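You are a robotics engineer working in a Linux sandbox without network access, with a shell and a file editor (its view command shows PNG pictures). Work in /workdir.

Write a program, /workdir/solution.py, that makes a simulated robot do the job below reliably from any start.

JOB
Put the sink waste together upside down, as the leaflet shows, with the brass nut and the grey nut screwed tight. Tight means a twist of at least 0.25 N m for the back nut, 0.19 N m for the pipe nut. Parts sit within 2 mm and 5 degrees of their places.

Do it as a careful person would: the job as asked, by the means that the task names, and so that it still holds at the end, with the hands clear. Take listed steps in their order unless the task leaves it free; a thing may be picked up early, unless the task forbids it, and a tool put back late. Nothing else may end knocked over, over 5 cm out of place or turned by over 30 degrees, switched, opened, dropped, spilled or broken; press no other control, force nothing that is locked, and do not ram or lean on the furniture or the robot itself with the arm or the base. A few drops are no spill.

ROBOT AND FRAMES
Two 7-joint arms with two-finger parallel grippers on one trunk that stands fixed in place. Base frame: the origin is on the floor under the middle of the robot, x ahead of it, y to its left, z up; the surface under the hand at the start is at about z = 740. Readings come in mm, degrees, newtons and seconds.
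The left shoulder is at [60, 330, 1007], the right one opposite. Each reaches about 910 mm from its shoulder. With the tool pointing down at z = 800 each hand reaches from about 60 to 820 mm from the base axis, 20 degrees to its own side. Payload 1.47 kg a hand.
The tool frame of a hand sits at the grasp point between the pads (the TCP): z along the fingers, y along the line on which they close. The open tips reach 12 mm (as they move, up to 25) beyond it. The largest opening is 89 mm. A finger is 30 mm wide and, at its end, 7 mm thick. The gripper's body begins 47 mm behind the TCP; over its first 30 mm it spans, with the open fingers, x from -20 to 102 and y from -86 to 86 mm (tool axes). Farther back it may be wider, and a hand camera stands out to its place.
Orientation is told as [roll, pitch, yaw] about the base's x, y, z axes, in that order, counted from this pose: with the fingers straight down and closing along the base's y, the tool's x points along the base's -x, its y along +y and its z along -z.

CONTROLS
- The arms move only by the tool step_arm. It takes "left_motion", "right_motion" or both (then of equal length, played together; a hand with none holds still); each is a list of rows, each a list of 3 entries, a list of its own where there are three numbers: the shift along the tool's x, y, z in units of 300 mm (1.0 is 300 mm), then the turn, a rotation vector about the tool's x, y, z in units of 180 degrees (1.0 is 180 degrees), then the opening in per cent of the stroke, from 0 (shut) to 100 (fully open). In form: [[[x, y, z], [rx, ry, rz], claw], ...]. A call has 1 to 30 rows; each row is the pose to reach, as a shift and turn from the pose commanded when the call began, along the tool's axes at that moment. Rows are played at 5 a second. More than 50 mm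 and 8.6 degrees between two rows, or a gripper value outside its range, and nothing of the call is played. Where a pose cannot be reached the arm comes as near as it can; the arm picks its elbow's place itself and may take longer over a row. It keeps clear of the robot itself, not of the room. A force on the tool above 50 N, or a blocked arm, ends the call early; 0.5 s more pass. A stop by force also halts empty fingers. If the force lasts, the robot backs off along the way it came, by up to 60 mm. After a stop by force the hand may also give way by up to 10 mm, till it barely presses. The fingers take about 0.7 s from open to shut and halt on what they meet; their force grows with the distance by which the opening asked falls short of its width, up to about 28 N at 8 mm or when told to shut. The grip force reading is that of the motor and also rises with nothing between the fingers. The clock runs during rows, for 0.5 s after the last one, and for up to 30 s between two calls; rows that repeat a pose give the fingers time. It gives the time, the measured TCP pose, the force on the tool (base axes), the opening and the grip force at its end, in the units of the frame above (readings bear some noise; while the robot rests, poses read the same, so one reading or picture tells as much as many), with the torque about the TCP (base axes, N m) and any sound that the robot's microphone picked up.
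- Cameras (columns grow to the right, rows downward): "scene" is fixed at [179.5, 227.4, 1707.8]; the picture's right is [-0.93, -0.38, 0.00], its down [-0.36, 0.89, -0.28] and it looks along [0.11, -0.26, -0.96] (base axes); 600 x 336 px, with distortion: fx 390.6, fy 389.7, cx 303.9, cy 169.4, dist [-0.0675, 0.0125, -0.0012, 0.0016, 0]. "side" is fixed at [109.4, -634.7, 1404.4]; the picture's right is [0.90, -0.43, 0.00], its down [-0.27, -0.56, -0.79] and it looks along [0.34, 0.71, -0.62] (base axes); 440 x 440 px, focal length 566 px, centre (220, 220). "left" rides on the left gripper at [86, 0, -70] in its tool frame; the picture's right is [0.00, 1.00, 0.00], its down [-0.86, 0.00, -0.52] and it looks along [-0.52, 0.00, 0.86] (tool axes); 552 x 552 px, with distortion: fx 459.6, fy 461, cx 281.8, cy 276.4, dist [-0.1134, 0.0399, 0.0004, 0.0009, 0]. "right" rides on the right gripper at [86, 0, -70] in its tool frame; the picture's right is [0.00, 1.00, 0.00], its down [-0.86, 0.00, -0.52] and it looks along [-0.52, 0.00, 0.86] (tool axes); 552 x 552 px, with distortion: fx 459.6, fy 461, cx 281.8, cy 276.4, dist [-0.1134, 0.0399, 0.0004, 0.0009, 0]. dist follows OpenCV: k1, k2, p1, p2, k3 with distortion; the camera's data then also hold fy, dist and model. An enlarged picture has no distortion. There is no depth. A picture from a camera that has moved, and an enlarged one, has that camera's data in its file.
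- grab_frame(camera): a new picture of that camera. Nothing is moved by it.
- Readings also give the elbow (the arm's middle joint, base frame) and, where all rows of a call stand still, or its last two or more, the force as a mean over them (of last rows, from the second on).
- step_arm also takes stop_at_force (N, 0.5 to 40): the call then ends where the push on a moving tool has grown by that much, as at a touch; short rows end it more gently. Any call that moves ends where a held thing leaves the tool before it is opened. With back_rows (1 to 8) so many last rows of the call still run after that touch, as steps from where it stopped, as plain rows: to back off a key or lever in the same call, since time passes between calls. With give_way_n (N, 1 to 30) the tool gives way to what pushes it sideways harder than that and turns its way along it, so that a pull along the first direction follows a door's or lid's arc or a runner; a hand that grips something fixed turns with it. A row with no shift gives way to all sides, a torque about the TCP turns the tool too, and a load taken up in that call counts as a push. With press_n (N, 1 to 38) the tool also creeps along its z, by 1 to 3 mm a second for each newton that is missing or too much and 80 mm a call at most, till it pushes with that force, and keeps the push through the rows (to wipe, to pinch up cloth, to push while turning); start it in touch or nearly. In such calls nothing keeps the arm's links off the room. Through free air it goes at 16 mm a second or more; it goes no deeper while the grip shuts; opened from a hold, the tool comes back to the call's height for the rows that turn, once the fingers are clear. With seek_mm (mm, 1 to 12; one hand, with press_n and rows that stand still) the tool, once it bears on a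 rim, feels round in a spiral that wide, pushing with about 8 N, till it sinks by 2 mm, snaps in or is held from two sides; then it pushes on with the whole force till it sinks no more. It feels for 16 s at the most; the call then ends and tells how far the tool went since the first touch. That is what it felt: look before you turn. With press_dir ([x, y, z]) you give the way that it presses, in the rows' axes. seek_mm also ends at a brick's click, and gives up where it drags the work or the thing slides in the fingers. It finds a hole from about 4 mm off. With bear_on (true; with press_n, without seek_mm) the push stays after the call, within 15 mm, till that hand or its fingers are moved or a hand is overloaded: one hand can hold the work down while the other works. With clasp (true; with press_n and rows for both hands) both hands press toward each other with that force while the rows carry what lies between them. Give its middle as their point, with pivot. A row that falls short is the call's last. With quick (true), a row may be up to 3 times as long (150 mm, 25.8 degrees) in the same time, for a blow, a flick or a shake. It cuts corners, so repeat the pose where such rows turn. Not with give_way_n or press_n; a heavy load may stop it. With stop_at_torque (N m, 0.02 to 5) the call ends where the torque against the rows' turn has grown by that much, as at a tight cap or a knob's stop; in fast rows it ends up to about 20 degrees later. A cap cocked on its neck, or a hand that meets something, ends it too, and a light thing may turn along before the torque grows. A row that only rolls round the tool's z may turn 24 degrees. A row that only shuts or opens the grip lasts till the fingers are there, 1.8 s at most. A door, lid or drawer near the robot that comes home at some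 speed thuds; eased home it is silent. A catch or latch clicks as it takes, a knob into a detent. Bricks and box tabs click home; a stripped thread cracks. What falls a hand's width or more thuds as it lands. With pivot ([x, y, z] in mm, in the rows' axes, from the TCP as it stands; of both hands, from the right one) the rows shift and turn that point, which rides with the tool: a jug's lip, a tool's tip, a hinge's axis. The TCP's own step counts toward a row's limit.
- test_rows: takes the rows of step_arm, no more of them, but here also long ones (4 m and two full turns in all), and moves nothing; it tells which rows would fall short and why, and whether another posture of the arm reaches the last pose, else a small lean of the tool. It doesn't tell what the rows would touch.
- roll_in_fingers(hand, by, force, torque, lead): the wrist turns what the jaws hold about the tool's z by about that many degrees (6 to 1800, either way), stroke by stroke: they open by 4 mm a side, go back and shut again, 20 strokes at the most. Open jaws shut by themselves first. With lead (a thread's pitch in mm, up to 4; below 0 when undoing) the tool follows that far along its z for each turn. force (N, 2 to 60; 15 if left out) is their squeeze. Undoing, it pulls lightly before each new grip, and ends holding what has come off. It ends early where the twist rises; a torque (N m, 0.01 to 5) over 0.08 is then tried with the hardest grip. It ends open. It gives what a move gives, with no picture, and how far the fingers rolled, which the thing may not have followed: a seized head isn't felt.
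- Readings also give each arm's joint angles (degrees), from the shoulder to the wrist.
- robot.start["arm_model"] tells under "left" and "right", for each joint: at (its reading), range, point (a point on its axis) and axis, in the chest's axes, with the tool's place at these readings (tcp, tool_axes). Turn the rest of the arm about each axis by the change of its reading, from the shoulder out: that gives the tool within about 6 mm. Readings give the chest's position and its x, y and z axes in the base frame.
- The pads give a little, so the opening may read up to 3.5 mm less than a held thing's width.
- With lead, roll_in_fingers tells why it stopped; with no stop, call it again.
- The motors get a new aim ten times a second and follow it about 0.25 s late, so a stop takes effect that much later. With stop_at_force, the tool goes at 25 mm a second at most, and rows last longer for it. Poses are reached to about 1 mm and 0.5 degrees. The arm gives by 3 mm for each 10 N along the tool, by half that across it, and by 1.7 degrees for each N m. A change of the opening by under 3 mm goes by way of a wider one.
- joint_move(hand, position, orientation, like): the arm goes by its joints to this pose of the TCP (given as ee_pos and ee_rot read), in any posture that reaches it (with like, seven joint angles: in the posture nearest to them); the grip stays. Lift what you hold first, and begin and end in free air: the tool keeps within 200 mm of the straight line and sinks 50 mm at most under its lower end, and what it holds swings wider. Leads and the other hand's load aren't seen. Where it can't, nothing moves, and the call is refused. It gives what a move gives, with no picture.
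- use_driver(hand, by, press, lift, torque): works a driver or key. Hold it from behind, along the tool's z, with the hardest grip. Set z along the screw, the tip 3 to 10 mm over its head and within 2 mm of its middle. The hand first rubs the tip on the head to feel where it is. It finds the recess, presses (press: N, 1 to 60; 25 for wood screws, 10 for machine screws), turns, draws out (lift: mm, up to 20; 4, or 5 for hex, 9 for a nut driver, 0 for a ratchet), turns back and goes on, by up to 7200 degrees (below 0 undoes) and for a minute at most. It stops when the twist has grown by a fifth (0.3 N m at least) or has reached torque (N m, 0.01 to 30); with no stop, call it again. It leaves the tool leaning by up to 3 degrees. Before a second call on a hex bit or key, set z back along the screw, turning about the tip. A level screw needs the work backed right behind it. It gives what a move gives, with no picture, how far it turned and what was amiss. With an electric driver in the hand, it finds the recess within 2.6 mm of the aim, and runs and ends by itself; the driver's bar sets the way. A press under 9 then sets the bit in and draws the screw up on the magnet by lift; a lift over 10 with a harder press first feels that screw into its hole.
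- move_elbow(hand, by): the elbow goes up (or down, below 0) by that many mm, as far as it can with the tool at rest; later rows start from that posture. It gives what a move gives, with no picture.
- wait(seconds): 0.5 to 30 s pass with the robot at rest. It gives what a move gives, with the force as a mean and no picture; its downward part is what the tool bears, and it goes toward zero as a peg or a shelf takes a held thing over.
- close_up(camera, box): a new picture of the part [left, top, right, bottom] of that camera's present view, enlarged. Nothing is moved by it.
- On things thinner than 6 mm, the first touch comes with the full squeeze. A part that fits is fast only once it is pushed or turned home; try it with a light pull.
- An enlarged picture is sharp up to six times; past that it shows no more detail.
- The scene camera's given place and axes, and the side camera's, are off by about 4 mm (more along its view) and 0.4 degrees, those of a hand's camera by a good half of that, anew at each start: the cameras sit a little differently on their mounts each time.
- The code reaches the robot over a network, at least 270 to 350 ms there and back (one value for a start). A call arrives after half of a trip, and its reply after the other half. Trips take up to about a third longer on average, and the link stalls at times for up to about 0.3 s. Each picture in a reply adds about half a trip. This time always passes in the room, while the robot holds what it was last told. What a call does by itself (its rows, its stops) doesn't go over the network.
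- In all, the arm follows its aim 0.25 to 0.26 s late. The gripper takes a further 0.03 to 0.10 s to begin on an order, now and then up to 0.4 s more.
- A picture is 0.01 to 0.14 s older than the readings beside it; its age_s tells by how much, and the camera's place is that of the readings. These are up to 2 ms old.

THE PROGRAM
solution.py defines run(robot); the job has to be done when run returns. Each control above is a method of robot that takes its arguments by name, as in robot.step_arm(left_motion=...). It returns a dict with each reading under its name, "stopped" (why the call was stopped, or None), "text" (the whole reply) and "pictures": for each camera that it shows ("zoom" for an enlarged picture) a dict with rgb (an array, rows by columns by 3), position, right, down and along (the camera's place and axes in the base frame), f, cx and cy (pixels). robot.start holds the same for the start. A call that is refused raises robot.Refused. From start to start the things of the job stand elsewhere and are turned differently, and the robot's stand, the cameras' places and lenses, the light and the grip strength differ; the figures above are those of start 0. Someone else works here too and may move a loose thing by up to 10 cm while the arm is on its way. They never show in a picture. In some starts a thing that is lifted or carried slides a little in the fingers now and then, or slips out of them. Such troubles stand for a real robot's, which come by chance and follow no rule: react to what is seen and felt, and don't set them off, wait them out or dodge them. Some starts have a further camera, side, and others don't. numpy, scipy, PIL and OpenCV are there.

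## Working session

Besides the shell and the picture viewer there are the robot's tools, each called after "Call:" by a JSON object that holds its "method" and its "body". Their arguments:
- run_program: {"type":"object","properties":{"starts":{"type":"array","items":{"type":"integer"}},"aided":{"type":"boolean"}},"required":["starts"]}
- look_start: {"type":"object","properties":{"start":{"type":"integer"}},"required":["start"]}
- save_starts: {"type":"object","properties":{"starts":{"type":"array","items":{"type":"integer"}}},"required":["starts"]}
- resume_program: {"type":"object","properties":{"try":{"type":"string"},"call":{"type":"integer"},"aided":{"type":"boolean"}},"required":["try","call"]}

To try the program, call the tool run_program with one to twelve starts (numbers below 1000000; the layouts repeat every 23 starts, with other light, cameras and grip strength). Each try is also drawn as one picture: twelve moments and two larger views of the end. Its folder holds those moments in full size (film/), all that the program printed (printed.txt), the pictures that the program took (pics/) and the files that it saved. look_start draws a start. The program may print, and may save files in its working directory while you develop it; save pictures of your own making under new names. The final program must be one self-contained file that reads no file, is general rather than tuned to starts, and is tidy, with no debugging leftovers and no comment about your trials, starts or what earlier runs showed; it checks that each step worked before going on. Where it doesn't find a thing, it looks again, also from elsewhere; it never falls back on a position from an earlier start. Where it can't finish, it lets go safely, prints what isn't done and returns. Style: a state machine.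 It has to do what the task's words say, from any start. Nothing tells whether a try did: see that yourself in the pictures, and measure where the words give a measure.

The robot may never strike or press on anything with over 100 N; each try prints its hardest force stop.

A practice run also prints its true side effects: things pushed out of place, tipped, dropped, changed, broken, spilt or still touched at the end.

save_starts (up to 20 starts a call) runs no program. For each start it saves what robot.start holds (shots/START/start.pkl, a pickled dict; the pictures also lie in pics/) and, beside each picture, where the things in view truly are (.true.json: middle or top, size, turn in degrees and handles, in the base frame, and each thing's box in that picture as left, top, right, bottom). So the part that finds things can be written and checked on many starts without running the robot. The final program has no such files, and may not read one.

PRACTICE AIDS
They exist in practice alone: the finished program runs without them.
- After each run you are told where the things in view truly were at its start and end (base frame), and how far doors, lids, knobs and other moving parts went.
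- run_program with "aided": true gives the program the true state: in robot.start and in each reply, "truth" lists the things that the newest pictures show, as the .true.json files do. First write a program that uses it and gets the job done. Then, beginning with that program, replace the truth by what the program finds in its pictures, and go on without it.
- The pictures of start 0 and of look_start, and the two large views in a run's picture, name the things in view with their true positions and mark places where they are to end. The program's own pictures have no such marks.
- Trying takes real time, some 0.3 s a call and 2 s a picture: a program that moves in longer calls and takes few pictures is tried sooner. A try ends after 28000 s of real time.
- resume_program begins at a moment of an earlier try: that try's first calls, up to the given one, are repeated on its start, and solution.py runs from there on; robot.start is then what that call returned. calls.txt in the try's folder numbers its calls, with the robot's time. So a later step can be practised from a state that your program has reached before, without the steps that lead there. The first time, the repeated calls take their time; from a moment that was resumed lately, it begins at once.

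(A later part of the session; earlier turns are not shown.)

```bash
cd /workdir && for r in 033_start107 033_start97; do echo == $r; awk '/STATE insert cone/{on=1} on' runs/$r/printed.txt | grep -v "0.00 None" | head -32 | sed 's/ q \[[^]]*\]//' | cut -c1-190; done
```

```text
== 033_start107
STATE insert cone seal t763.8 cpu103
      l step_7 t766.9 [381.1, -3.6, 919.4] [2.9, -0.8, -105.3] F [-0.7, 0.4, 0.0] T [0.0, -0.01, 0.02] g 41.4 27.6   
      l step_25 t768.9 [382.4, -5.2, 916.1] [2.9, -0.8, -105.4] F [-1.2, 0.3, 1.0] T [0.01, -0.04, -0.02] g 41.4 28.0 STOP6 TOUCH  _force=7.00
      l step_3 t770.3 [382.9, -4.7, 916.4] [2.9, -0.8, -105.3] F [-0.4, -0.7, 1.1] T [0.03, 0.01, 0.01] g 41.4 28.0   
      l step_24 t772.2 [381.7, -5.6, 915.2] [2.9, -0.8, -105.4] F [0.5, -0.6, -0.1] T [-0.03, -0.02, -0.02] g 41.4 27.9 STOP5 TOUCH  _force=7.00
      l step_1 t782.5 [381.1, -4.8, 853.6] [0.9, -0.5, -106.4] F [-0.47, 1.16, 5.26] T [0.02, 0.03, -0.01] g 41.4 27.4 STOP1 it sank and bears again, or is held from two sides ['the left too
      l step_2 t783.7 [381.2, -4.9, 853.6] [0.9, -0.5, -106.4] F [0.5, 0.3, 0.9] T [0.02, 0.01, 0.01] g 41.4 28.2   
      l step_3 t785.4 [381.2, -4.9, 853.6] [0.9, -0.5, -106.4] F [-0.11, 0.05, 0.0] T [-0.02, 0.05, 0.02] g 57.9 0.1   
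STATE check cone seal t785.4 cpu103
      l step_11 t789.0 [382.4, 28.9, 947.1] [0.1, 0.0, -89.9] F [-0.17, 0.04, 0.01] T [-0.01, 0.0, 0.0] g 88.3 0.0   
    SEE v68 cone seal 0.82 [382.3  -4.8 835.3] tilt 5.3 err [0.3 0.2 0.3] tilt 6
STATE approach cone seal t789.0 cpu104
      l step_3 t793.5 [382.7, 29.1, 967.2] [0.1, 0.0, -89.9] F [-0.13, -0.17, -0.08] T [-0.01, 0.01, -0.01] g 88.3 0.0   
      l joint0 t797.7 [382.5, -7.2, 967.7] [0.0, -5.5, 101.3] F [-0.2, -0.2, 0.3] T [0.02, -0.01, -0.01] g 88.3 0.0   
      l step_5 t799.8 [381.7, -7.2, 917.6] [0.0, -5.5, 101.4] F [0.3, -0.1, 0.1] T [-0.01, -0.03, -0.03] g 57.6 0.1   
      l step_2 t802.1 [381.6, -7.2, 888.5] [0.0, -5.5, 101.4] F [-0.7, -0.1, 0.1] T [-0.01, -0.01, 0.02] g 57.6 0.0   _force=10.00
    SEE v69 cone seal 0.83 [382.3  -5.2 835.2] tilt 5.9 err [ 0.3 -0.2  0.2] tilt 6
STATE approach cone seal t802.1 cpu106
      l step_8 t807.2 [382.0, -3.1, 917.0] [-0.1, 3.9, 97.8] F [0.2, -0.2, -0.7] T [0.04, 0.02, -0.01] g 57.6 0.2   
      l step_2 t809.4 [382.7, -2.9, 887.7] [-0.1, 3.9, 97.8] F [-0.3, 0.0, -1.0] T [0.02, -0.02, 0.01] g 57.6 0.1   _force=10.00
    SEE v70 cone seal 0.84 [382.1  -5.1 835.3] tilt 6.4 err [ 0.1 -0.1  0.3] tilt 6
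STATE grasp cone seal t809.4 cpu108
      l step_4 t811.7 [381.3, -4.0, 874.9] [-0.1, 3.9, 97.8] F [0.3, 0.4, 0.4] T [0.0, 0.01, 0.02] g 57.6 0.1   
      l step_6 t813.8 [381.1, -3.7, 854.5] [-0.5, 3.7, 97.8] F [0.1, -0.5, 0.6] T [-0.01, -0.05, -0.01] g 57.6 0.1   _force=6.00
      l step_3 t816.0 [381.4, -3.9, 854.9] [-0.4, 3.3, 97.7] F [0.14, 0.06, 0.0] T [0.02, -0.03, -0.02] g 41.7 28.1   
STATE align cone seal t816.0 cpu108
      l step_8 t818.9 [382.7, -2.4, 938.0] [-0.1, 9.6, 82.7] F [-0.6, 0.1, 0.5] T [0.01, -0.03, 0.0] g 41.7 27.9   
    SEE v71 cone seal 0.92 [382.8  -6.2 917.9] tilt 7.0 err [ 0.8 -0.2 -0.1] tilt 7
    SEE v71 tail pipe 0.25 [380.3  -4.8 846.7] tilt 0.0 err [ 4.3 -5.8  3.7] tilt 0
    SEE v71 tail pipe 0.23 [380.6  -3.2 843. ] tilt 0.0 err [ 4.6 -4.2  0. ] tilt 0
    SEE v71 tail pipe 0.24 [386.1  -4.  842.1] tilt 0.0 err [10.1 -5.  -0.9] tilt 0
    SEE v71 tail pipe 0.24 [385.9  -4.6 843. ] tilt 0.0 err [ 9.9 -5.6  0. ] tilt 0
== 033_start97
STATE insert cone seal t815.2 cpu117
      l step_4 t817.7 [385.1, -12.8, 920.7] [3.4, -0.2, 119.9] F [1.0, 0.0, 0.3] T [-0.02, 0.02, -0.02] g 41.0 27.9   
      l step_25 t823.5 [386.1, -13.1, 865.9] [2.9, -0.3, 119.4] F [0.7, 0.4, 0.4] T [0.03, 0.02, 0.0] g 41.0 27.7   _force=7.00
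      l step_3 t825.3 [386.0, -13.1, 866.1] [2.9, -0.3, 119.4] F [0.1, -0.28, 0.03] T [-0.03, -0.02, 0.01] g 57.7 0.1   
STATE check cone seal t825.3 cpu117
      l step_12 t829.1 [383.7, -47.5, 945.8] [-0.2, 0.1, 89.9] F [0.25, -0.12, -0.25] T [0.01, 0.04, -0.04] g 88.7 0.1   
    SEE v66 cone seal 0.75 [384.6 -12.  844.9] tilt 4.5 err [-0.4 -0.  -0.1] tilt 5
STATE approach cone seal t829.1 cpu118
      l step_13 t835.5 [383.0, -15.2, 916.9] [-0.1, -4.3, 23.8] F [0.5, 0.6, 0.0] T [0.05, 0.04, -0.02] g 57.7 0.1   
      l step_2 t837.4 [383.1, -15.3, 897.3] [-0.1, -4.3, 23.8] F [0.2, -0.2, -0.1] T [-0.01, -0.03, -0.02] g 57.7 0.1   _force=10.00
      l step_3 t838.9 [383.4, -12.3, 897.6] [-0.1, -4.3, 23.8] F [-0.01, 0.03, 0.15] T [0.02, 0.02, -0.02] g 57.7 0.0   
    SEE v67 cone seal 0.69 [385.  -12.2 844.9] tilt 5.3 err [-0.  -0.2 -0.1] tilt 5
STATE grasp cone seal t838.9 cpu120
      l step_4 t842.3 [383.0, -13.6, 883.2] [-0.6, -5.4, 23.5] F [-0.2, 0.2, 0.2] T [0.0, 0.01, 0.0] g 57.7 0.0   
      l step_6 t844.4 [382.9, -12.9, 865.7] [-0.5, -5.4, 23.5] F [-0.3, 0.2, 0.6] T [0.0, -0.02, 0.01] g 57.7 0.0   _force=6.00
      l step_3 t846.7 [383.0, -12.9, 865.9] [-0.6, -5.4, 23.5] F [0.22, 0.05, -0.06] T [0.02, -0.02, 0.01] g 41.4 27.8   
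STATE align cone seal t846.7 cpu120
      l step_6 t849.4 [397.2, -5.6, 958.2] [-0.6, -0.2, 23.3] F [0.4, 0.5, 0.6] T [-0.02, 0.05, 0.0] g 41.0 27.8   
    SEE v68 cone seal 0.84 [396.5  -5.7 937.3] tilt 0.6 err [-1.5  0.3  0.3] tilt 1
    SEE v68 tail pipe 0.66 [384.7 -11.6 844. ] tilt 0.0 err [-1.3 -0.6  1. ] tilt 0
STATE insert cone seal t849.4 cpu121
      l step_6 t852.2 [386.3, -13.1, 922.7] [0.0, -0.5, 23.4] F [0.5, 0.3, -0.5] T [-0.01, -0.01, -0.01] g 41.0 27.2   
      l step_29 t858.9 [383.9, -12.5, 858.9] [0.0, -0.5, 23.4] F [-0.2, 0.4, -0.2] T [0.04, -0.03, 0.01] g 41.0 27.6   _force=7.00
      l step_3 t860.6 [383.8, -12.4, 858.8] [0.0, -0.5, 23.4] F [0.22, 0.11, 0.14] T [-0.01, -0.02, -0.02] g 58.3 0.0   
STATE check cone seal t860.6 cpu121
      l step_11 t864.2 [349.7, -11.9, 945.7] [-0.1, -0.1, -0.1] F [-0.15, 0.04, -0.02] T [0.02, -0.03, 0.01] g 88.7 0.2   
    SEE v69 cone seal 0.85 [383.1 -12.1 821. ] tilt 0.2 err [-0.9 -0.1  1. ] tilt 0
STATE finish cone seal t864.2 cpu122
      l step_3 t866.6 [349.9, -11.5, 956.8] [-0.1, -0.1, -0.1] F [-0.2, -0.09, 0.02] T [0.0, 0.02, -0.01] g 88.7 0.0   
      l joint0 t869.5 [299.8, 519.9, 1080.2] [0.0, 0.3, -179.7] F [0.0, -0.3, 0.5] T [0.04, -0.02, 0.01] g 88.7 0.0   
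The sink waste is put together, and both nuts are tight.
                                                                                                                                                                                              
```

```bash
cd /workdir && for r in 036_start144 036_start145 036_start146; do echo == $r; awk '/STATE insert cone/{on=1} on' runs/$r/printed.txt | grep -v "0.00 None" | head -34 | sed 's/ q \[[^]]*\]//' | cut -c1-190; done
```

```text
== 036_start144
STATE insert cone seal t1089.7 cpu197
      l step_5 t1092.2 [381.7, 36.0, 920.5] [0.7, -9.8, 104.5] F [-0.3, -0.8, -0.8] T [0.04, 0.02, -0.02] g 41.5 27.4   
      l step_27 t1094.1 [383.9, 35.8, 917.1] [0.9, -9.4, 104.5] F [-0.7, -0.3, 0.8] T [0.0, 0.03, -0.02] g 41.5 27.7 STOP6 TOUCH  _force=7.00
      l step_3 t1095.5 [383.8, 35.6, 918.2] [0.8, -9.3, 104.5] F [-0.2, 1.0, -0.1] T [-0.01, -0.02, -0.01] g 41.5 27.6   
      l step_26 t1097.1 [384.4, 36.4, 917.6] [0.9, -9.3, 104.5] F [-1.0, -0.1, 0.1] T [0.01, 0.03, 0.0] g 41.5 28.4 STOP4 TOUCH  _force=7.00
      l step_1 t1102.1 [383.2, 35.5, 902.6] [1.1, -9.5, 104.5] F [-1.92, 0.57, 6.19] T [0.0, 0.0, -0.01] g 41.5 27.7 STOP1 it sank and bears again, or is held from two sides ['the left tool 
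      l step_2 t1103.3 [383.2, 35.4, 902.8] [1.1, -9.5, 104.5] F [-0.5, 0.5, -0.2] T [0.03, 0.01, 0.02] g 41.5 27.3   
Setback: the cone seal sticks on its way down
STATE recover cone seal t1103.3 cpu197
STATE find_stack cone seal t1103.3 cpu197
      l step_22 t1109.0 [345.3, 43.0, 943.1] [-0.2, 31.1, -150.1] F [-0.2, -0.4, -0.2] T [0.01, 0.03, 0.01] g 41.5 28.0   
    SEE v109 back nut 0.51 [380.5  40.4 768.7] tilt 0.0 err [0.5 0.4 1.7] tilt 0
    SEE v109 back nut 0.52 [380.5  40.4 767.6] tilt 0.0 err [0.5 0.4 0.6] tilt 0
    SEE v109 back nut 0.30 [384.7  38.9 768.1] tilt 0.0 err [ 4.7 -1.1  1.1] tilt 0
    SEE v109 back nut 0.30 [384.7  38.9 767.6] tilt 0.0 err [ 4.7 -1.1  0.6] tilt 0
    SEE v109 back nut 0.13 [380.6  40.5 767.7] tilt 0.0 err [0.6 0.5 0.7] tilt 0
    SEE v109 back nut 0.13 [380.5  40.5 767.6] tilt 0.0 err [0.5 0.5 0.6] tilt 0
    SEE v109 back nut 0.06 [380.4  40.4 767.9] tilt 0.0 err [0.4 0.4 0.9] tilt 0
    SEE v109 back nut 0.05 [380.5  40.4 767.6] tilt 0.0 err [0.5 0.4 0.6] tilt 0
    SEE v109 back nut 0.14 [376.4  38.9 767.1] tilt 0.0 err [-3.6 -1.1  0.1] tilt 0
    SEE v109 back nut 0.15 [377.   38.8 767.6] tilt 0.0 err [-3.  -1.2  0.6] tilt 0
STATE align cone seal t1109.0 cpu200
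      l step_12 t1115.3 [375.3, 30.3, 943.9] [0.8, -9.8, -120.5] F [0.0, -0.6, -0.4] T [0.04, 0.0, 0.0] g 41.5 27.7   
    SEE v110 cone seal 0.81 [374.4  27.7 924.5] tilt 4.5 err [1.4 0.7 0.5] tilt 4
    SEE v110 tail pipe 0.68 [381.9  40.1 843.9] tilt 0.0 err [0.9 0.1 0.9] tilt 0
STATE insert cone seal t1115.3 cpu201
      l step_5 t1117.8 [381.1, 41.7, 920.8] [0.7, -5.1, -120.6] F [-0.5, 0.0, 0.3] T [0.04, 0.01, -0.01] g 41.5 27.4   
      l step_27 t1124.0 [381.6, 41.0, 859.4] [0.7, -5.1, -120.6] F [-0.4, -0.3, -0.1] T [-0.03, 0.01, -0.01] g 41.5 27.9   _force=7.00
      l step_3 t1125.6 [381.8, 41.2, 859.4] [0.7, -5.2, -120.5] F [0.24, -0.07, 0.1] T [0.01, -0.04, 0.02] g 57.3 0.1   
STATE check cone seal t1125.6 cpu201
      l step_12 t1129.4 [381.7, 71.8, 947.2] [0.0, 0.1, -90.2] F [0.23, 0.6, -0.21] T [0.04, 0.03, 0.02] g 88.6 0.1   
    SEE v111 cone seal 0.89 [381.7  41.2 821.9] tilt 1.0 err [0.7 1.2 1.9] tilt 0
STATE finish cone seal t1129.4 cpu201
      l step_3 t1131.7 [381.4, 71.9, 957.2] [0.0, 0.1, -90.2] F [-0.14, 0.18, 0.28] T [-0.04, -0.01, 0.01] g 88.6 0.0   
== 036_start145
STATE insert cone seal t1154.5 cpu221
      l step_4 t1158.4 [428.5, 46.0, 920.0] [0.7, 0.3, 134.6] F [0.3, -0.5, -1.2] T [-0.02, 0.06, 0.04] g 41.8 20.9   
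      l step_28 t1164.9 [427.8, 43.6, 856.8] [0.0, 0.0, 134.6] F [0.9, 0.0, -0.2] T [-0.01, -0.02, -0.01] g 41.8 21.2   _force=7.00
      l step_3 t1166.5 [427.8, 43.6, 856.8] [0.0, 0.0, 134.6] F [0.13, -0.02, -0.09] T [-0.01, -0.02, 0.01] g 57.3 0.0   
STATE check cone seal t1166.5 cpu221
      l step_10 t1170.0 [444.7, 13.5, 947.2] [0.0, 0.0, 120.0] F [0.06, -0.04, 0.3] T [0.02, -0.04, -0.02] g 88.6 0.1   
    SEE v108 cone seal 0.68 [429.8  42.4 839.1] tilt 5.7 err [ 1.8 -2.6  3.1] tilt 5
STATE approach cone seal t1170.0 cpu222
      l step_10 t1176.5 [428.2, 41.7, 918.5] [0.0, 5.9, 165.4] F [0.4, -0.8, -0.1] T [0.04, -0.04, 0.01] g 57.6 0.0   
      l step_2 t1178.6 [428.1, 42.7, 892.9] [0.0, 5.9, 165.5] F [0.1, -0.2, -0.6] T [-0.02, -0.04, 0.01] g 57.6 0.0   _force=10.00
    SEE v109 cone seal 0.72 [431.   44.4 838.2] tilt 8.0 err [ 3.  -0.6  2.2] tilt 5
STATE approach cone seal t1178.6 cpu224
      l step_10 t1185.3 [432.3, 45.9, 916.3] [-0.1, -2.2, -168.7] F [-0.2, 0.1, -0.9] T [-0.02, 0.02, -0.02] g 57.6 0.0   
      l step_2 t1187.4 [433.9, 45.2, 891.7] [-0.1, -2.1, -168.7] F [-0.6, 0.3, 0.4] T [0.0, -0.03, 0.0] g 57.6 0.1   _force=10.00
    SEE v110 cone seal 0.87 [429.2  45.1 836.8] tilt 4.5 err [1.2 0.1 0.8] tilt 5
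STATE approach cone seal t1187.4 cpu227
      l step_12 t1193.7 [429.0, 43.7, 918.7] [0.1, 4.6, -122.6] F [0.1, 0.0, 0.1] T [-0.03, 0.0, 0.0] g 57.6 0.0   
      l step_2 t1195.9 [429.2, 43.4, 889.6] [0.1, 4.6, -122.6] F [0.5, -0.5, -0.1] T [-0.02, 0.03, -0.01] g 57.6 0.0   _force=10.00
    SEE v111 cone seal 0.90 [428.8  45.5 836.5] tilt 4.0 err [0.8 0.5 0.5] tilt 5
STATE grasp cone seal t1195.9 cpu229
      l step_4 t1198.3 [426.8, 43.7, 875.6] [-0.1, 4.2, -122.2] F [0.0, 0.1, 1.0] T [0.02, -0.01, -0.02] g 57.6 0.0   
      l step_6 t1200.4 [428.0, 45.5, 856.3] [0.3, 3.9, -122.6] F [0.5, -0.7, -0.8] T [-0.04, 0.03, -0.01] g 57.6 0.0   _force=6.00
      l step_3 t1202.6 [428.1, 45.4, 856.5] [0.3, 3.9, -122.6] F [-0.17, -0.13, 0.04] T [0.03, 0.0, -0.02] g 40.7 21.1   
STATE align cone seal t1202.6 cpu229
      l step_11 t1206.2 [427.5, 46.5, 935.6] [0.3, -0.1, -122.8] F [0.8, -0.3, -0.2] T [0.01, 0.0, -0.02] g 40.7 20.9   
    SEE v112 cone seal 0.93 [427.5  46.  916.3] tilt 0.7 err [0.5 1.  0.3] tilt 1
    SEE v112 tail pipe 0.78 [427.3  46.  843.3] tilt 0.0 err [0.3 1.  0.3] tilt 0
STATE insert cone seal t1206.2 cpu230
      l step_4 t1208.7 [427.7, 46.3, 921.0] [-0.4, -0.3, -122.8] F [0.0, -0.3, -0.8] T [-0.02, -0.02, -0.01] g 40.7 20.6   
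      l step_28 t1211.0 [428.0, 44.4, 916.5] [-0.6, 0.1, -122.7] F [-0.1, 0.4, 1.8] T [0.01, 0.0, 0.06] g 40.7 20.3 STOP7 TOUCH  _force=7.00
      l step_3 t1212.5 [426.0, 43.8, 917.2] [-0.6, 0.1, -122.7] F [-0.2, 0.5, 0.6] T [-0.02, -0.01, 0.0] g 40.7 20.1   
      l step_27 t1217.8 [428.5, 44.7, 870.5] [-0.6, 0.1, -122.7] F [-0.2, 0.3, -0.6] T [-0.04, 0.04, 0.0] g 40.7 20.7 STOP22 TOUCH  _force=7.00
      l step_1 t1221.6 [428.8, 45.0, 853.4] [-0.1, -0.1, -123.3] F [-0.71, 0.99, 5.23] T [0.01, 0.01, -0.03] g 40.7 21.0 STOP1 it sank and bears again, or is held from two sides ['the left t
      l step_2 t1222.8 [428.9, 44.9, 853.5] [-0.1, -0.1, -123.3] F [-0.3, -0.6, 0.4] T [-0.02, 0.02, 0.01] g 40.7 20.9   
== 036_start146
STATE insert cone seal t1084.1 cpu202
      l step_5 t1086.8 [527.1, -56.8, 922.6] [-0.3, 0.2, 14.9] F [0.4, 0.2, -0.4] T [0.01, 0.01, -0.02] g 41.0 27.4   
      l step_29 t1089.1 [528.1, -58.7, 917.5] [0.3, 0.1, 15.0] F [0.1, 0.4, -0.3] T [0.01, 0.04, 0.01] g 41.0 27.7 STOP7 TOUCH  _force=7.00
      l step_3 t1090.6 [528.3, -57.6, 917.9] [0.3, 0.1, 15.0] F [-0.1, -0.5, 0.9] T [0.02, 0.0, 0.01] g 41.0 27.6   
      l step_27 t1092.4 [528.9, -59.9, 918.0] [0.3, 0.1, 14.9] F [-0.2, 0.1, -1.1] T [0.01, 0.03, 0.02] g 41.0 27.9 STOP5 TOUCH  _force=7.00
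      l step_1 t1109.9 [527.7, -59.9, 918.1] [0.0, -0.3, 15.6] F [-0.41, 0.96, 7.82] T [0.13, -0.11, -0.05] g 41.0 28.1  ['the left tool went since the first touch: [-1.8, -0.1, 0.2]'] ress_
      l step_2 t1111.1 [526.0, -59.8, 918.4] [0.0, 0.1, 14.4] F [1.2, 0.2, 4.2] T [0.07, -0.05, -0.03] g 41.0 28.2   
Setback: the cone seal sticks on its way down
STATE recover cone seal t1111.1 cpu202
STATE find_stack cone seal t1111.1 cpu202
      l step_12 t1114.9 [545.6, -24.4, 936.6] [1.0, 31.3, 59.2] F [-0.1, -0.1, -0.4] T [0.02, -0.03, 0.01] g 41.0 27.2   
      l step_3 t1116.4 [548.0, -22.7, 938.4] [-0.2, 31.0, 60.1] F [0.06, 0.21, -0.15] T [0.0, 0.01, 0.02] g 41.0 27.8   
      l step_15 t1123.7 [449.3, 157.3, 937.6] [-0.4, 31.2, 89.9] F [-0.2, -0.8, 0.3] T [-0.01, -0.01, -0.02] g 41.0 27.8   
    SEE v99 back nut 0.66 [525.8 -55.1 770. ] tilt 0.0 err [-0.2  1.9  3. ] tilt 0
STATE align cone seal t1123.7 cpu205
      l step_15 t1129.6 [524.5, -36.9, 937.9] [-0.4, 0.4, 90.3] F [0.4, -0.1, -0.1] T [-0.04, -0.01, -0.01] g 41.0 27.8   
      l step_3 t1131.1 [526.6, -38.5, 939.4] [-0.4, 0.4, 90.3] F [-0.31, -0.27, 0.11] T [-0.02, -0.02, 0.0] g 41.0 28.0   
    SEE v100 cone seal 0.85 [526.8 -39.3 919.4] tilt 1.4 err [-0.2  0.7 -0.6] tilt 2
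    SEE v100 tail pipe 0.63 [526.1 -57.2 843.6] tilt 0.0 err [0.1 0.8 0.6] tilt 0
STATE insert cone seal t1131.1 cpu205
      l step_5 t1133.9 [526.8, -58.3, 921.9] [0.0, -1.1, 90.3] F [0.9, -0.3, 0.4] T [0.04, -0.01, -0.01] g 41.0 27.0   
      l step_28 t1140.3 [526.5, -57.3, 858.1] [-0.5, -0.9, 90.3] F [0.5, -1.4, -0.7] T [-0.01, 0.02, -0.02] g 41.0 28.1   _force=7.00
      l step_3 t1142.2 [526.4, -57.4, 858.1] [-0.5, -0.9, 90.3] F [-0.08, 0.09, -0.1] T [0.01, -0.01, 0.0] g 58.3 0.1   
STATE check cone seal t1142.2 cpu205
      l step_12 t1146.2 [509.9, -88.3, 945.8] [-0.2, 0.0, 60.1] F [0.12, -0.2, 0.25] T [0.05, 0.03, 0.03] g 89.0 0.2   
    SEE v101 cone seal 0.84 [525.7 -58.  821.5] tilt 0.9 err [-0.3 -1.   1.5] tilt 0
STATE finish cone seal t1146.2 cpu206
      l step_3 t1148.7 [510.0, -88.1, 957.7] [-0.2, 0.0, 60.1] F [-0.08, 0.19, 0.25] T [-0.02, -0.01, 0.03] g 89.0 0.0   
      l joint0 t1151.6 [299.0, 520.1, 1080.0] [0.0, 0.0, 180.0] F [-0.8, 0.3, 0.3] T [0.03, -0.03, 0.0] g 89.0 0.2   
The sink waste is put together, and both nuts are tight.
                                                                                                                                                                                              
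END t 1151.6 stack 9 tight 2
```

```bash
cd /workdir && grep -n "EXP\|Setback" runs/036_start140/printed.txt; n=$(grep -n "hand met something over the trap nut" runs/036_start140/printed.txt | head -1 | cut -d: -f1); sed -n "$((n-40)),$((n+110))p" runs/036_start140/printed.txt | grep -v "0.00 None" | sed 's/ q \[[^]]*\]//' | cut -c1-190
```

```text
1:EXP drops ['cone seal', 'tail pipe', 'back nut', 'trap nut'] flips ['collar seal', 'pipe nut']
96:Setback: the fingers did not close on the fibre washer
121:Setback: the fingers did not close on the fibre washer
178:EXP DROP back nut row 8 of 11 height 64
181:Setback: dropped on purpose
305:EXP DROP tail pipe row 11 of 18 height 32
308:Setback: dropped on purpose
343:Setback: the tail pipe sticks on its way down
475:EXP DROP trap nut row 17 of 21 height 160
478:Setback: dropped on purpose
513:Setback: the hand met something over the trap nut
532:Setback: the hand met something over the trap nut
551:Setback: the hand met something over the trap nut
572:Setback: the hand met something over the trap nut
591:Setback: the hand met something over the trap nut
611:Setback: the hand met something over the trap nut
631:Setback: the hand met something over the trap nut
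651:Setback: the hand met something over the trap nut
671:Setback: the hand met something over the trap nut
740:EXP DROP cone seal row 17 of 24 height 96
743:Setback: dropped on purpose
STATE align trap nut t1002.3 cpu158
      r step_18 t1007.4 [372.5, -43.8, 939.0] [-0.4, -10.6, 180.0] F [-0.9, 0.1, -0.5] T [-0.02, 0.0, -0.02] g 53.3 27.7   
EXP DROP trap nut row 17 of 21 height 160
      r step_2 t1009.0 [372.5, -44.0, 939.0] [-0.4, -10.6, 180.0] F [0.02, -0.07, 0.15] T [0.02, -0.01, -0.01] g 69.2 0.1  ['heard: thud'] 
      r step_2 t1010.9 [372.5, -44.0, 939.0] [-0.4, -10.6, 180.0] F [0.02, -0.13, -0.09] T [0.0, -0.02, 0.0] g 0.0 22.8   
Setback: dropped on purpose
STATE recover trap nut t1010.9 cpu159
      r step_3 t1012.7 [372.5, -44.0, 939.0] [-0.4, -10.6, 180.0] F [-0.16, 0.3, 0.2] T [0.0, 0.0, 0.02] g 69.1 0.0   
STATE find_stack trap nut t1012.7 cpu159
      r step_11 t1016.4 [350.4, 9.5, 974.4] [-0.5, 30.9, 149.7] F [-0.13, -0.01, 0.13] T [0.03, 0.0, 0.02] g 88.5 0.1   
    SEE v94 back nut 0.74 [385.3  -6.6 767.9] tilt 0.0 err [0.3 0.4 0.9] tilt 0
STATE check trap nut t1016.4 cpu159
      r step_10 t1021.0 [385.9, -39.4, 946.4] [0.1, -0.1, 90.1] F [-0.2, -0.7, 0.2] T [-0.02, 0.0, -0.02] g 88.5 0.1   
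    SEE v95 trap nut 0.33 [385.2  -5.9 817. ] tilt 3.1 err [ 40.2 218.1  59. ] tilt 180
STATE find_part trap nut t1021.0 cpu160
      r step_10 t1025.1 [342.5, -23.6, 965.9] [0.2, 30.9, 150.2] F [-0.6, 0.5, -0.6] T [-0.02, -0.01, -0.03] g 88.5 0.0   
    SEE v97 trap nut 0.27 [ 350.6 -211.2  772.1] tilt 101.6 err [ 5.6 12.8 14.1] tilt 180
      r joint0 t1044.3 [329.8, 139.2, 974.0] [-0.2, 31.0, -60.4] F [0.1, -0.2, 0.2] T [0.02, 0.01, 0.0] g 88.5 0.0   
    SEE v99 trap nut 0.25 [342.6 236.3 783.5] tilt 78.4 err [ -2.4 460.3  25.5] tilt 180
      r step_6 t1059.8 [450.7, 131.0, 973.2] [0.2, 31.2, -90.0] F [-0.8, -0.6, -0.5] T [0.03, -0.01, -0.03] g 88.5 0.0   
      r step_7 t1073.0 [458.7, -44.7, 974.1] [0.3, 31.2, -90.0] F [0.1, -0.7, 0.1] T [0.01, 0.01, -0.03] g 88.5 0.0   
    SEE v102 trap nut 0.79 [336.   -6.6 755.9] tilt 53.9 err [ -9.  217.4  -2.1] tilt 180
    SEE v103 trap nut 0.84 [334.5  -6.7 753.2] tilt 123.0 err [-10.5 217.3  -4.8] tilt 180
      r step_9 t1086.7 [350.9, -31.9, 975.4] [0.3, 31.0, -29.9] F [-0.3, -0.6, 0.9] T [0.02, 0.03, -0.02] g 88.5 0.1   
    SEE v105 trap nut 0.80 [431.3  -2.  753.9] tilt 51.5 err [ 86.3 222.   -4.1] tilt 180
    SEE v106 trap nut 0.75 [435.1  -1.6 746.9] tilt 104.8 err [ 90.1 222.4 -11.1] tilt 180
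      r step_7 t1101.2 [325.2, -207.6, 976.1] [-0.1, 30.8, -60.1] F [0.2, -0.5, -0.7] T [-0.01, -0.01, 0.0] g 88.5 0.0   
      r step_3 t1102.7 [329.7, -207.4, 974.0] [-0.1, 30.8, -60.0] F [0.16, -0.21, -0.27] T [-0.03, -0.04, 0.05] g 88.5 0.1   
    SEE v108 trap nut 0.38 [ 344.6 -224.   764.6] tilt 13.1 err [-0.4 -0.   6.6] tilt 180
    SEE v109 trap nut 0.28 [ 231.9 -234.7  777.4] tilt 94.0 err [-113.1  -10.7   19.4] tilt 180
    SEE v110 trap nut 0.79 [ 344.6 -224.6  758. ] tilt 178.7 err [-0.4 -0.6 -0. ] tilt 180
STATE approach trap nut t1102.7 cpu229
      r joint0 t1124.5 [299.8, -519.3, 1080.0] [0.1, 0.2, -180.0] F [-0.8, 0.5, -0.3] T [-0.02, -0.01, 0.02] g 88.5 0.0   
      l joint0 t1128.0 [351.5, -215.4, 967.9] [-0.1, 64.9, 53.2] F [-0.2, 0.1, -0.5] T [0.02, 0.0, 0.04] g 88.8 0.1   
      l step_5 t1130.0 [354.2, -215.1, 917.2] [-0.1, 64.9, 53.2] F [0.0, 0.0, -0.7] T [0.01, 0.0, -0.02] g 68.9 0.2   
      l step_5 t1136.1 [352.2, -214.8, 811.3] [-0.1, 64.9, 53.1] F [0.0, 0.0, -0.7] T [0.02, -0.01, 0.0] g 68.9 0.1   _force=10.00
    SEE v111 trap nut 0.81 [ 344.2 -224.   758.3] tilt 179.0 err [-0.8  0.   0.3] tilt 180
STATE grasp trap nut t1136.1 cpu235
      l step_4 t1138.5 [354.0, -217.7, 802.9] [-1.8, 64.8, 51.7] F [-0.5, -0.2, -0.3] T [0.01, 0.0, 0.01] g 68.9 0.1  ['the left forearm leant on something, up to 20 N'] 
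      l step_8 t1140.2 [356.3, -218.9, 806.5] [-3.6, 65.6, 49.6] F [0.7, -0.4, 0.2] T [-0.02, 0.06, -0.03] g 68.9 0.1 STOP5 the arm was blocked (forearm on something outside) ['the left fore
Setback: the hand met something over the trap nut
STATE recover trap nut t1140.2 cpu235
STATE find_stack trap nut t1140.2 cpu235
      l step_8 t1142.8 [355.8, -217.6, 968.1] [-2.9, 65.6, 50.3] F [-0.15, 0.25, 0.54] T [0.02, 0.01, 0.01] g 68.9 0.0  ['the left forearm leant on something, up to 14 N', 'hardest press of 
      l joint0 t1145.5 [427.2, 25.3, 973.9] [-0.1, 31.0, 30.0] F [0.8, -0.2, -0.4] T [-0.01, -0.02, 0.0] g 68.9 0.0  ['hardest press of base, trunk or arm so far: 57 N'] 
      l step_4 t1147.4 [427.3, 24.6, 973.7] [-0.1, 31.0, 30.0] F [-0.08, -0.06, -0.11] T [0.03, 0.03, 0.0] g 88.4 0.1  ['hardest press of base, trunk or arm so far: 57 N'] 
    SEE v113 back nut 0.76 [385.2  -7.8 768.3] tilt 0.0 err [-0.8 -0.8  1.3] tilt 0
STATE check trap nut t1147.4 cpu235
      l step_7 t1152.0 [353.4, -7.3, 945.8] [-0.1, 0.2, -0.2] F [-0.4, 0.9, -0.1] T [-0.03, 0.02, -0.01] g 88.4 0.0  ['hardest press of base, trunk or arm so far: 57 N'] 
    SEE v114 trap nut 0.32 [385.9  -7.5 817.3] tilt 0.2 err [ 40.9 216.5  59.3] tilt 180
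STATE approach trap nut t1152.0 cpu236
      l step_3 t1159.3 [353.0, -8.5, 964.5] [-0.1, 0.2, -0.2] F [0.04, 0.03, 0.44] T [-0.01, 0.02, 0.0] g 88.4 0.0  ['hardest press of base, trunk or arm so far: 57 N'] 
      l joint0 t1161.7 [351.4, -214.9, 967.1] [0.0, 64.9, 53.0] F [0.2, 0.3, -0.4] T [-0.01, 0.01, -0.03] g 88.4 0.0  ['hardest press of base, trunk or arm so far: 57 N'] 
      l step_5 t1163.9 [352.1, -211.2, 916.1] [-0.2, 64.9, 53.0] F [-0.8, -0.1, 0.2] T [0.0, 0.0, 0.0] g 69.0 0.1  ['hardest press of base, trunk or arm so far: 57 N'] 
      l step_5 t1169.2 [351.4, -213.1, 811.9] [-0.2, 64.9, 52.9] F [0.7, -0.2, 0.4] T [-0.02, -0.01, -0.01] g 69.0 0.2  ['hardest press of base, trunk or arm so far: 57 N'] _force=10.00
    SEE v115 trap nut 0.81 [ 344.4 -224.1  758.1] tilt 179.3 err [-0.6 -0.1  0.1] tilt 180
STATE grasp trap nut t1169.2 cpu241
      l step_4 t1171.6 [353.9, -217.8, 802.9] [-1.9, 64.9, 51.4] F [0.8, 0.1, -0.8] T [0.02, 0.0, 0.03] g 69.0 0.0  ['the left forearm leant on something, up to 20 N', 'hardest press of base
      l step_8 t1173.3 [357.4, -220.1, 806.4] [-3.8, 65.6, 49.8] F [0.1, -0.1, 0.8] T [0.03, -0.09, 0.03] g 69.0 0.1 STOP5 the arm was blocked (forearm on something outside) ['the left forea
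Setback: the hand met something over the trap nut
STATE recover trap nut t1173.3 cpu241
STATE find_stack trap nut t1173.3 cpu241
      l step_8 t1176.0 [357.6, -216.8, 967.2] [-3.0, 65.6, 50.5] F [-0.09, 0.0, 0.29] T [0.0, -0.01, 0.02] g 69.0 0.0  ['the left forearm leant on something, up to 23 N', 'hardest press of b
      l joint0 t1178.1 [387.9, 27.4, 973.8] [-0.3, 31.0, 29.8] F [-0.8, -0.9, -0.9] T [-0.01, -0.02, -0.02] g 69.0 0.0  ['hardest press of base, trunk or arm so far: 58 N'] 
      l step_4 t1179.9 [387.8, 27.2, 973.6] [-0.2, 31.0, 29.8] F [0.22, -0.17, -0.04] T [0.01, 0.02, -0.01] g 88.9 0.1  ['hardest press of base, trunk or arm so far: 58 N'] 
    SEE v117 back nut 0.79 [385.3  -8.1 768.7] tilt 0.0 err [-0.7 -0.1  1.7] tilt 0
STATE check trap nut t1179.9 cpu242
      l step_5 t1183.4 [357.2, -25.0, 944.0] [0.1, 0.1, 30.1] F [0.1, -0.1, -0.5] T [0.02, 0.0, 0.02] g 88.9 0.1  ['hardest press of base, trunk or arm so far: 58 N'] 
    SEE v118 trap nut 0.30 [386.1  -7.1 816.6] tilt 3.0 err [ 41.1 216.9  58.6] tilt 180
STATE approach trap nut t1183.4 cpu243
      l step_3 t1190.8 [356.7, -24.8, 962.1] [0.1, 0.1, 30.1] F [-0.01, -0.04, 0.15] T [0.0, 0.01, 0.0] g 88.9 0.2  ['hardest press of base, trunk or arm so far: 58 N'] 
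      l joint0 t1193.3 [351.5, -215.1, 967.3] [0.1, 65.0, 53.1] F [0.4, -0.2, 0.2] T [-0.02, 0.02, -0.02] g 88.9 0.0  ['hardest press of base, trunk or arm so far: 58 N'] 
      l step_5 t1195.3 [353.3, -215.4, 916.2] [0.1, 65.0, 53.3] F [0.6, 0.1, 1.0] T [-0.01, 0.0, 0.0] g 68.7 0.1  ['hardest press of base, trunk or arm so far: 58 N'] 
      l step_5 t1200.6 [350.8, -214.8, 811.4] [0.1, 64.9, 53.3] F [-0.7, -0.4, 0.5] T [-0.02, -0.03, 0.0] g 68.7 0.0  ['hardest press of base, trunk or arm so far: 58 N'] _force=10.00
    SEE v119 trap nut 0.82 [ 344.6 -224.1  758.6] tilt 179.5 err [-0.4 -0.1  0.6] tilt 180
STATE grasp trap nut t1200.6 cpu248
      l step_4 t1203.1 [355.5, -216.2, 803.0] [-1.7, 65.0, 51.8] F [-0.1, -0.5, -0.2] T [0.02, -0.02, 0.01] g 68.7 0.1  ['the left forearm leant on something, up to 21 N', 'hardest press of 
      l step_8 t1205.6 [362.0, -218.3, 817.0] [-4.4, 65.2, 49.2] F [0.9, -0.3, 0.8] T [0.02, 0.01, -0.04] g 68.7 0.1 STOP5 the arm was blocked (forearm on something outside) ['the left forea
Setback: the hand met something over the trap nut
STATE recover trap nut t1205.6 cpu248
STATE find_stack trap nut t1205.6 cpu248
      l step_8 t1208.3 [360.5, -217.6, 965.8] [-4.4, 65.3, 49.1] F [-0.03, 0.17, 0.06] T [-0.01, -0.02, -0.01] g 68.7 0.0  ['hardest press of base, trunk or arm so far: 58 N'] 
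      l joint0 t1210.4 [373.6, -28.7, 973.6] [-0.1, 30.9, 0.0] F [-0.4, 0.2, 0.1] T [0.01, 0.04, 0.0] g 68.7 0.1  ['hardest press of base, trunk or arm so far: 58 N'] 
      l step_4 t1212.2 [373.5, -28.7, 973.6] [0.0, 31.0, 0.0] F [-0.09, 0.14, 0.0] T [0.0, 0.01, 0.05] g 88.8 0.0  ['hardest press of base, trunk or arm so far: 58 N'] 
    SEE v121 back nut 0.79 [385.4  -8.7 766.9] tilt 0.0 err [-0.6 -0.7 -0.1] tilt 0
STATE check trap nut t1212.2 cpu249
      l joint0 t1218.1 [414.7, -24.8, 956.2] [-0.1, -0.1, 149.9] F [0.1, 0.0, 0.2] T [-0.01, -0.02, 0.0] g 88.8 0.2  ['hardest press of base, trunk or arm so far: 58 N'] 
      l step_3 t1219.6 [413.8, -24.8, 946.3] [-0.1, -0.1, 149.8] F [-0.5, 0.2, 0.3] T [0.04, -0.01, 0.01] g 88.8 0.1  ['hardest press of base, trunk or arm so far: 58 N'] 
    SEE v122 trap nut 0.28 [384.2  -8.2 814. ] tilt 6.1 err [ 39.2 215.8  56. ] tilt 180
STATE approach trap nut t1219.6 cpu249
      l step_4 t1226.6 [414.8, -24.4, 977.4] [-0.1, -0.1, 149.8] F [-0.34, -0.01, 0.32] T [0.02, -0.01, 0.0] g 88.8 0.2  ['hardest press of base, trunk or arm so far: 58 N'] 
      l joint0 t1230.3 [351.7, -215.1, 982.4] [-0.2, 65.0, 53.0] F [-0.1, -0.2, 0.2] T [0.02, 0.01, 0.0] g 88.8 0.1  ['hardest press of base, trunk or arm so far: 58 N'] 
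      l step_6 t1232.9 [352.2, -215.9, 918.6] [0.0, 65.1, 53.2] F [-0.1, 0.8, 0.8] T [0.01, 0.0, 0.02] g 68.7 0.0  ['hardest press of base, trunk or arm so far: 58 N'] 
      l step_5 t1238.2 [352.4, -215.7, 814.6] [0.0, 65.0, 53.2] F [0.1, 0.2, -0.6] T [-0.01, -0.01, 0.03] g 68.7 0.0  ['hardest press of base, trunk or arm so far: 58 N'] _force=10.00
      l step_3 t1239.6 [352.2, -214.7, 812.4] [0.0, 65.0, 53.2] F [0.03, -0.11, 0.04] T [-0.01, -0.03, 0.0] g 68.7 0.3  ['hardest press of base, trunk or arm so far: 58 N'] 
    SEE v123 trap nut 0.83 [ 344.5 -224.2  758.4] tilt 179.0 err [-0.5 -0.2  0.4] tilt 180
STATE grasp trap nut t1239.6 cpu254
      l step_4 t1242.0 [353.7, -216.2, 803.4] [-1.8, 65.0, 51.7] F [-0.2, -0.5, 0.4] T [0.0, 0.02, 0.0] g 68.7 0.1  ['the left forearm leant on something, up to 20 N', 'hardest press of base
      l step_8 t1243.8 [357.5, -219.1, 806.0] [-3.5, 65.2, 49.9] F [-0.3, -0.4, 0.0] T [0.0, -0.01, -0.02] g 68.7 0.1 STOP5 the arm was blocked (forearm on something outside) ['the left fore
Setback: the hand met something over the trap nut
STATE recover trap nut t1243.8 cpu254
STATE find_stack trap nut t1243.8 cpu254
      l step_8 t1246.5 [356.5, -219.5, 967.8] [-2.7, 64.9, 50.5] F [0.14, 0.35, 0.26] T [-0.01, -0.03, -0.03] g 68.7 0.1  ['the left forearm leant on something, up to 14 N', 'hardest press o
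      l joint0 t1249.2 [408.5, 0.6, 973.6] [0.0, 31.2, 30.1] F [-1.1, -0.4, -0.9] T [0.0, 0.03, 0.01] g 68.7 0.2  ['hardest press of base, trunk or arm so far: 58 N'] 
      l step_4 t1251.0 [408.6, 0.7, 973.7] [0.0, 31.2, 30.1] F [0.06, 0.14, 0.16] T [-0.01, 0.01, 0.03] g 88.9 0.0  ['hardest press of base, trunk or arm so far: 58 N'] 
    SEE v125 back nut 0.76 [386.1  -9.3 767.6] tilt 0.0 err [-0.9 -0.3  0.6] tilt 0
STATE check trap nut t1251.0 cpu255
      l step_5 t1254.6 [357.5, -26.2, 946.1] [-0.1, 0.1, 29.8] F [0.2, 0.0, -0.3] T [-0.03, 0.01, 0.03] g 88.9 0.2  ['hardest press of base, trunk or arm so far: 58 N'] 
    SEE v126 trap nut 0.35 [386.4  -8.6 817.3] tilt 3.0 err [ 41.4 216.4  59.3] tilt 180
STATE approach trap nut t1254.6 cpu255
      l step_3 t1261.8 [358.3, -25.9, 964.7] [-0.1, 0.2, 29.8] F [0.22, -0.04, 0.33] T [0.01, 0.02, -0.04] g 88.9 0.1  ['hardest press of base, trunk or arm so far: 58 N'] 
      l joint0 t1264.2 [351.4, -215.1, 966.9] [-0.1, 64.7, 53.0] F [-0.4, -0.2, -1.2] T [0.01, -0.01, 0.0] g 88.9 0.1  ['hardest press of base, trunk or arm so far: 58 N'] 
      l step_5 t1266.3 [350.2, -214.0, 917.7] [-0.2, 64.8, 53.0] F [0.2, 0.2, 0.5] T [0.0, -0.01, 0.0] g 68.8 0.0  ['hardest press of base, trunk or arm so far: 58 N'] 
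      l step_5 t1271.5 [352.1, -215.2, 809.8] [-0.2, 64.8, 52.9] F [-0.3, -0.2, 0.3] T [0.03, 0.02, 0.01] g 68.8 0.0  ['hardest press of base, trunk or arm so far: 58 N'] _force=10.00
    SEE v127 trap nut 0.82 [ 344.5 -224.2  758.2] tilt 179.1 err [-0.5  0.8  0.2] tilt 180
STATE grasp trap nut t1271.5 cpu260
      l step_4 t1273.9 [355.5, -216.2, 804.1] [-1.9, 65.5, 51.5] F [0.3, -0.1, -0.4] T [-0.02, -0.01, 0.03] g 68.8 0.0  ['the left forearm leant on something, up to 20 N', 'hardest press of 
      l step_8 t1275.8 [361.1, -217.2, 801.2] [-3.2, 64.8, 50.8] F [0.4, 0.2, 0.3] T [-0.01, 0.0, 0.04] g 68.8 0.1 STOP6 the arm was blocked (forearm on something outside) ['the left forearm
Setback: the hand met something over the trap nut
STATE recover trap nut t1275.8 cpu260
STATE find_stack trap nut t1275.8 cpu260
      l step_8 t1278.5 [358.5, -217.1, 967.0] [-2.8, 64.9, 51.2] F [-0.15, 0.12, 0.28] T [0.0, 0.0, 0.02] g 68.8 0.1  ['the left forearm leant on something, up to 17 N', 'hardest press of ba
      l joint0 t1280.5 [409.9, -29.4, 973.0] [0.3, 30.9, 90.2] F [0.5, -0.5, -0.3] T [0.04, -0.03, 0.02] g 68.8 0.1  ['hardest press of base, trunk or arm so far: 58 N'] 
      l step_4 t1282.3 [410.3, -29.9, 974.0] [0.3, 30.8, 90.1] F [-0.08, 0.01, -0.18] T [-0.01, 0.0, -0.02] g 88.8 0.0  ['hardest press of base, trunk or arm so far: 58 N'] 
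    SEE v129 back nut 0.84 [386.2  -9.3 768.5] tilt 0.0 err [-0.8 -0.3  1.5] tilt 0
STATE check trap nut t1282.3 cpu261
      l step_5 t1285.8 [386.6, -42.5, 945.9] [0.2, 0.2, 90.2] F [0.8, 0.5, 0.2] T [0.03, -0.01, -0.01] g 88.8 0.2  ['hardest press of base, trunk or arm so far: 58 N'] 
    SEE v130 trap nut 0.37 [386.   -9.1 819.6] tilt 1.6 err [ 41.  215.9  61.6] tilt 180
STATE approach trap nut t1285.8 cpu262
      l step_3 t1292.8 [385.4, -42.8, 963.2] [0.0, -0.1, 90.2] F [0.22, 0.25, 0.56] T [0.01, -0.03, -0.01] g 88.8 0.0  ['hardest press of base, trunk or arm so far: 58 N'] 
      l joint0 t1295.5 [351.3, -215.6, 967.7] [0.1, 65.0, 53.3] F [-0.5, 0.7, -0.7] T [0.02, -0.01, -0.01] g 88.8 0.0  ['hardest press of base, trunk or arm so far: 58 N'] 
      l step_5 t1297.6 [349.2, -213.4, 916.3] [0.2, 65.0, 53.4] F [0.4, 0.3, 0.3] T [-0.01, -0.01, -0.01] g 69.1 0.1  ['hardest press of base, trunk or arm so far: 58 N'] 
      l step_5 t1302.9 [350.0, -214.1, 810.0] [0.1, 65.0, 53.3] F [0.2, -1.3, -0.2] T [-0.02, -0.01, -0.01] g 69.1 0.0  ['hardest press of base, trunk or arm so far: 58 N'] _force=10.00
      l step_3 t1304.3 [352.0, -215.4, 812.0] [0.1, 65.0, 53.3] F [0.1, 0.05, 0.08] T [0.02, 0.01, 0.04] g 69.1 0.0  ['hardest press of base, trunk or arm so far: 58 N'] 
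    SEE v131 trap nut 0.80 [ 344.4 -224.6  758. ] tilt 179.1 err [-0.6  0.4 -0. ] tilt 180
STATE grasp trap nut t1304.3 cpu267
      l step_4 t1306.8 [353.7, -217.2, 803.8] [-1.5, 65.0, 51.9] F [0.4, -0.5, 0.2] T [0.01, -0.02, 0.0] g 69.1 0.0  ['the left forearm leant on something, up to 18 N', 'hardest press of bas
      l step_9 t1308.6 [356.1, -219.7, 805.8] [-4.0, 65.2, 49.2] F [-0.8, 0.3, -0.1] T [0.05, -0.03, -0.01] g 69.1 0.1 STOP5 the arm was blocked (forearm on something outside) ['the left for
Setback: the hand met something over the trap nut
STATE recover trap nut t1308.6 cpu267
STATE find_stack trap nut t1308.6 cpu267
      l step_8 t1311.3 [356.2, -220.3, 967.9] [-3.6, 65.2, 49.6] F [-0.27, 0.07, 0.19] T [0.02, 0.04, 0.0] g 69.1 0.1  ['the left forearm leant on something, up to 4 N', 'hardest press of ba
      l joint0 t1313.4 [447.4, 20.7, 973.8] [-0.3, 30.9, 29.8] F [1.2, -0.1, 0.3] T [-0.04, 0.04, 0.02] g 69.1 0.1  ['hardest press of base, trunk or arm so far: 58 N'] 
      l step_4 t1315.3 [447.4, 20.4, 973.7] [-0.3, 30.9, 29.7] F [0.12, 0.02, 0.0] T [0.04, 0.01, -0.01] g 88.9 0.2  ['hardest press of base, trunk or arm so far: 58 N'] 
    SEE v133 back nut 0.81 [386.4  -9.7 767.6] tilt 0.0 err [-0.6 -0.7  0.6] tilt 0
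STATE check trap nut t1315.3 cpu267
      l joint0 t1320.8 [415.4, -26.6, 956.4] [0.1, -0.1, 150.0] F [-0.5, -0.2, -0.4] T [0.03, 0.0, 0.04] g 88.9 0.2  ['hardest press of base, trunk or arm so far: 58 N'] 
      l step_3 t1322.3 [414.6, -25.9, 945.6] [0.1, -0.2, 150.0] F [-0.1, 0.1, 0.1] T [-0.01, -0.01, 0.02] g 88.9 0.2  ['hardest press of base, trunk or arm so far: 58 N'] 
    SEE v134 trap nut 0.30 [385.1  -9.6 817.3] tilt 3.3 err [ 40.1 215.4  59.3] tilt 180
STATE approach trap nut t1322.3 cpu268
      l step_4 t1329.5 [415.3, -26.3, 980.6] [0.1, -0.2, 150.0] F [0.06, 0.01, 0.44] T [-0.02, 0.02, 0.02] g 88.9 0.1  ['hardest press of base, trunk or arm so far: 58 N'] 
```

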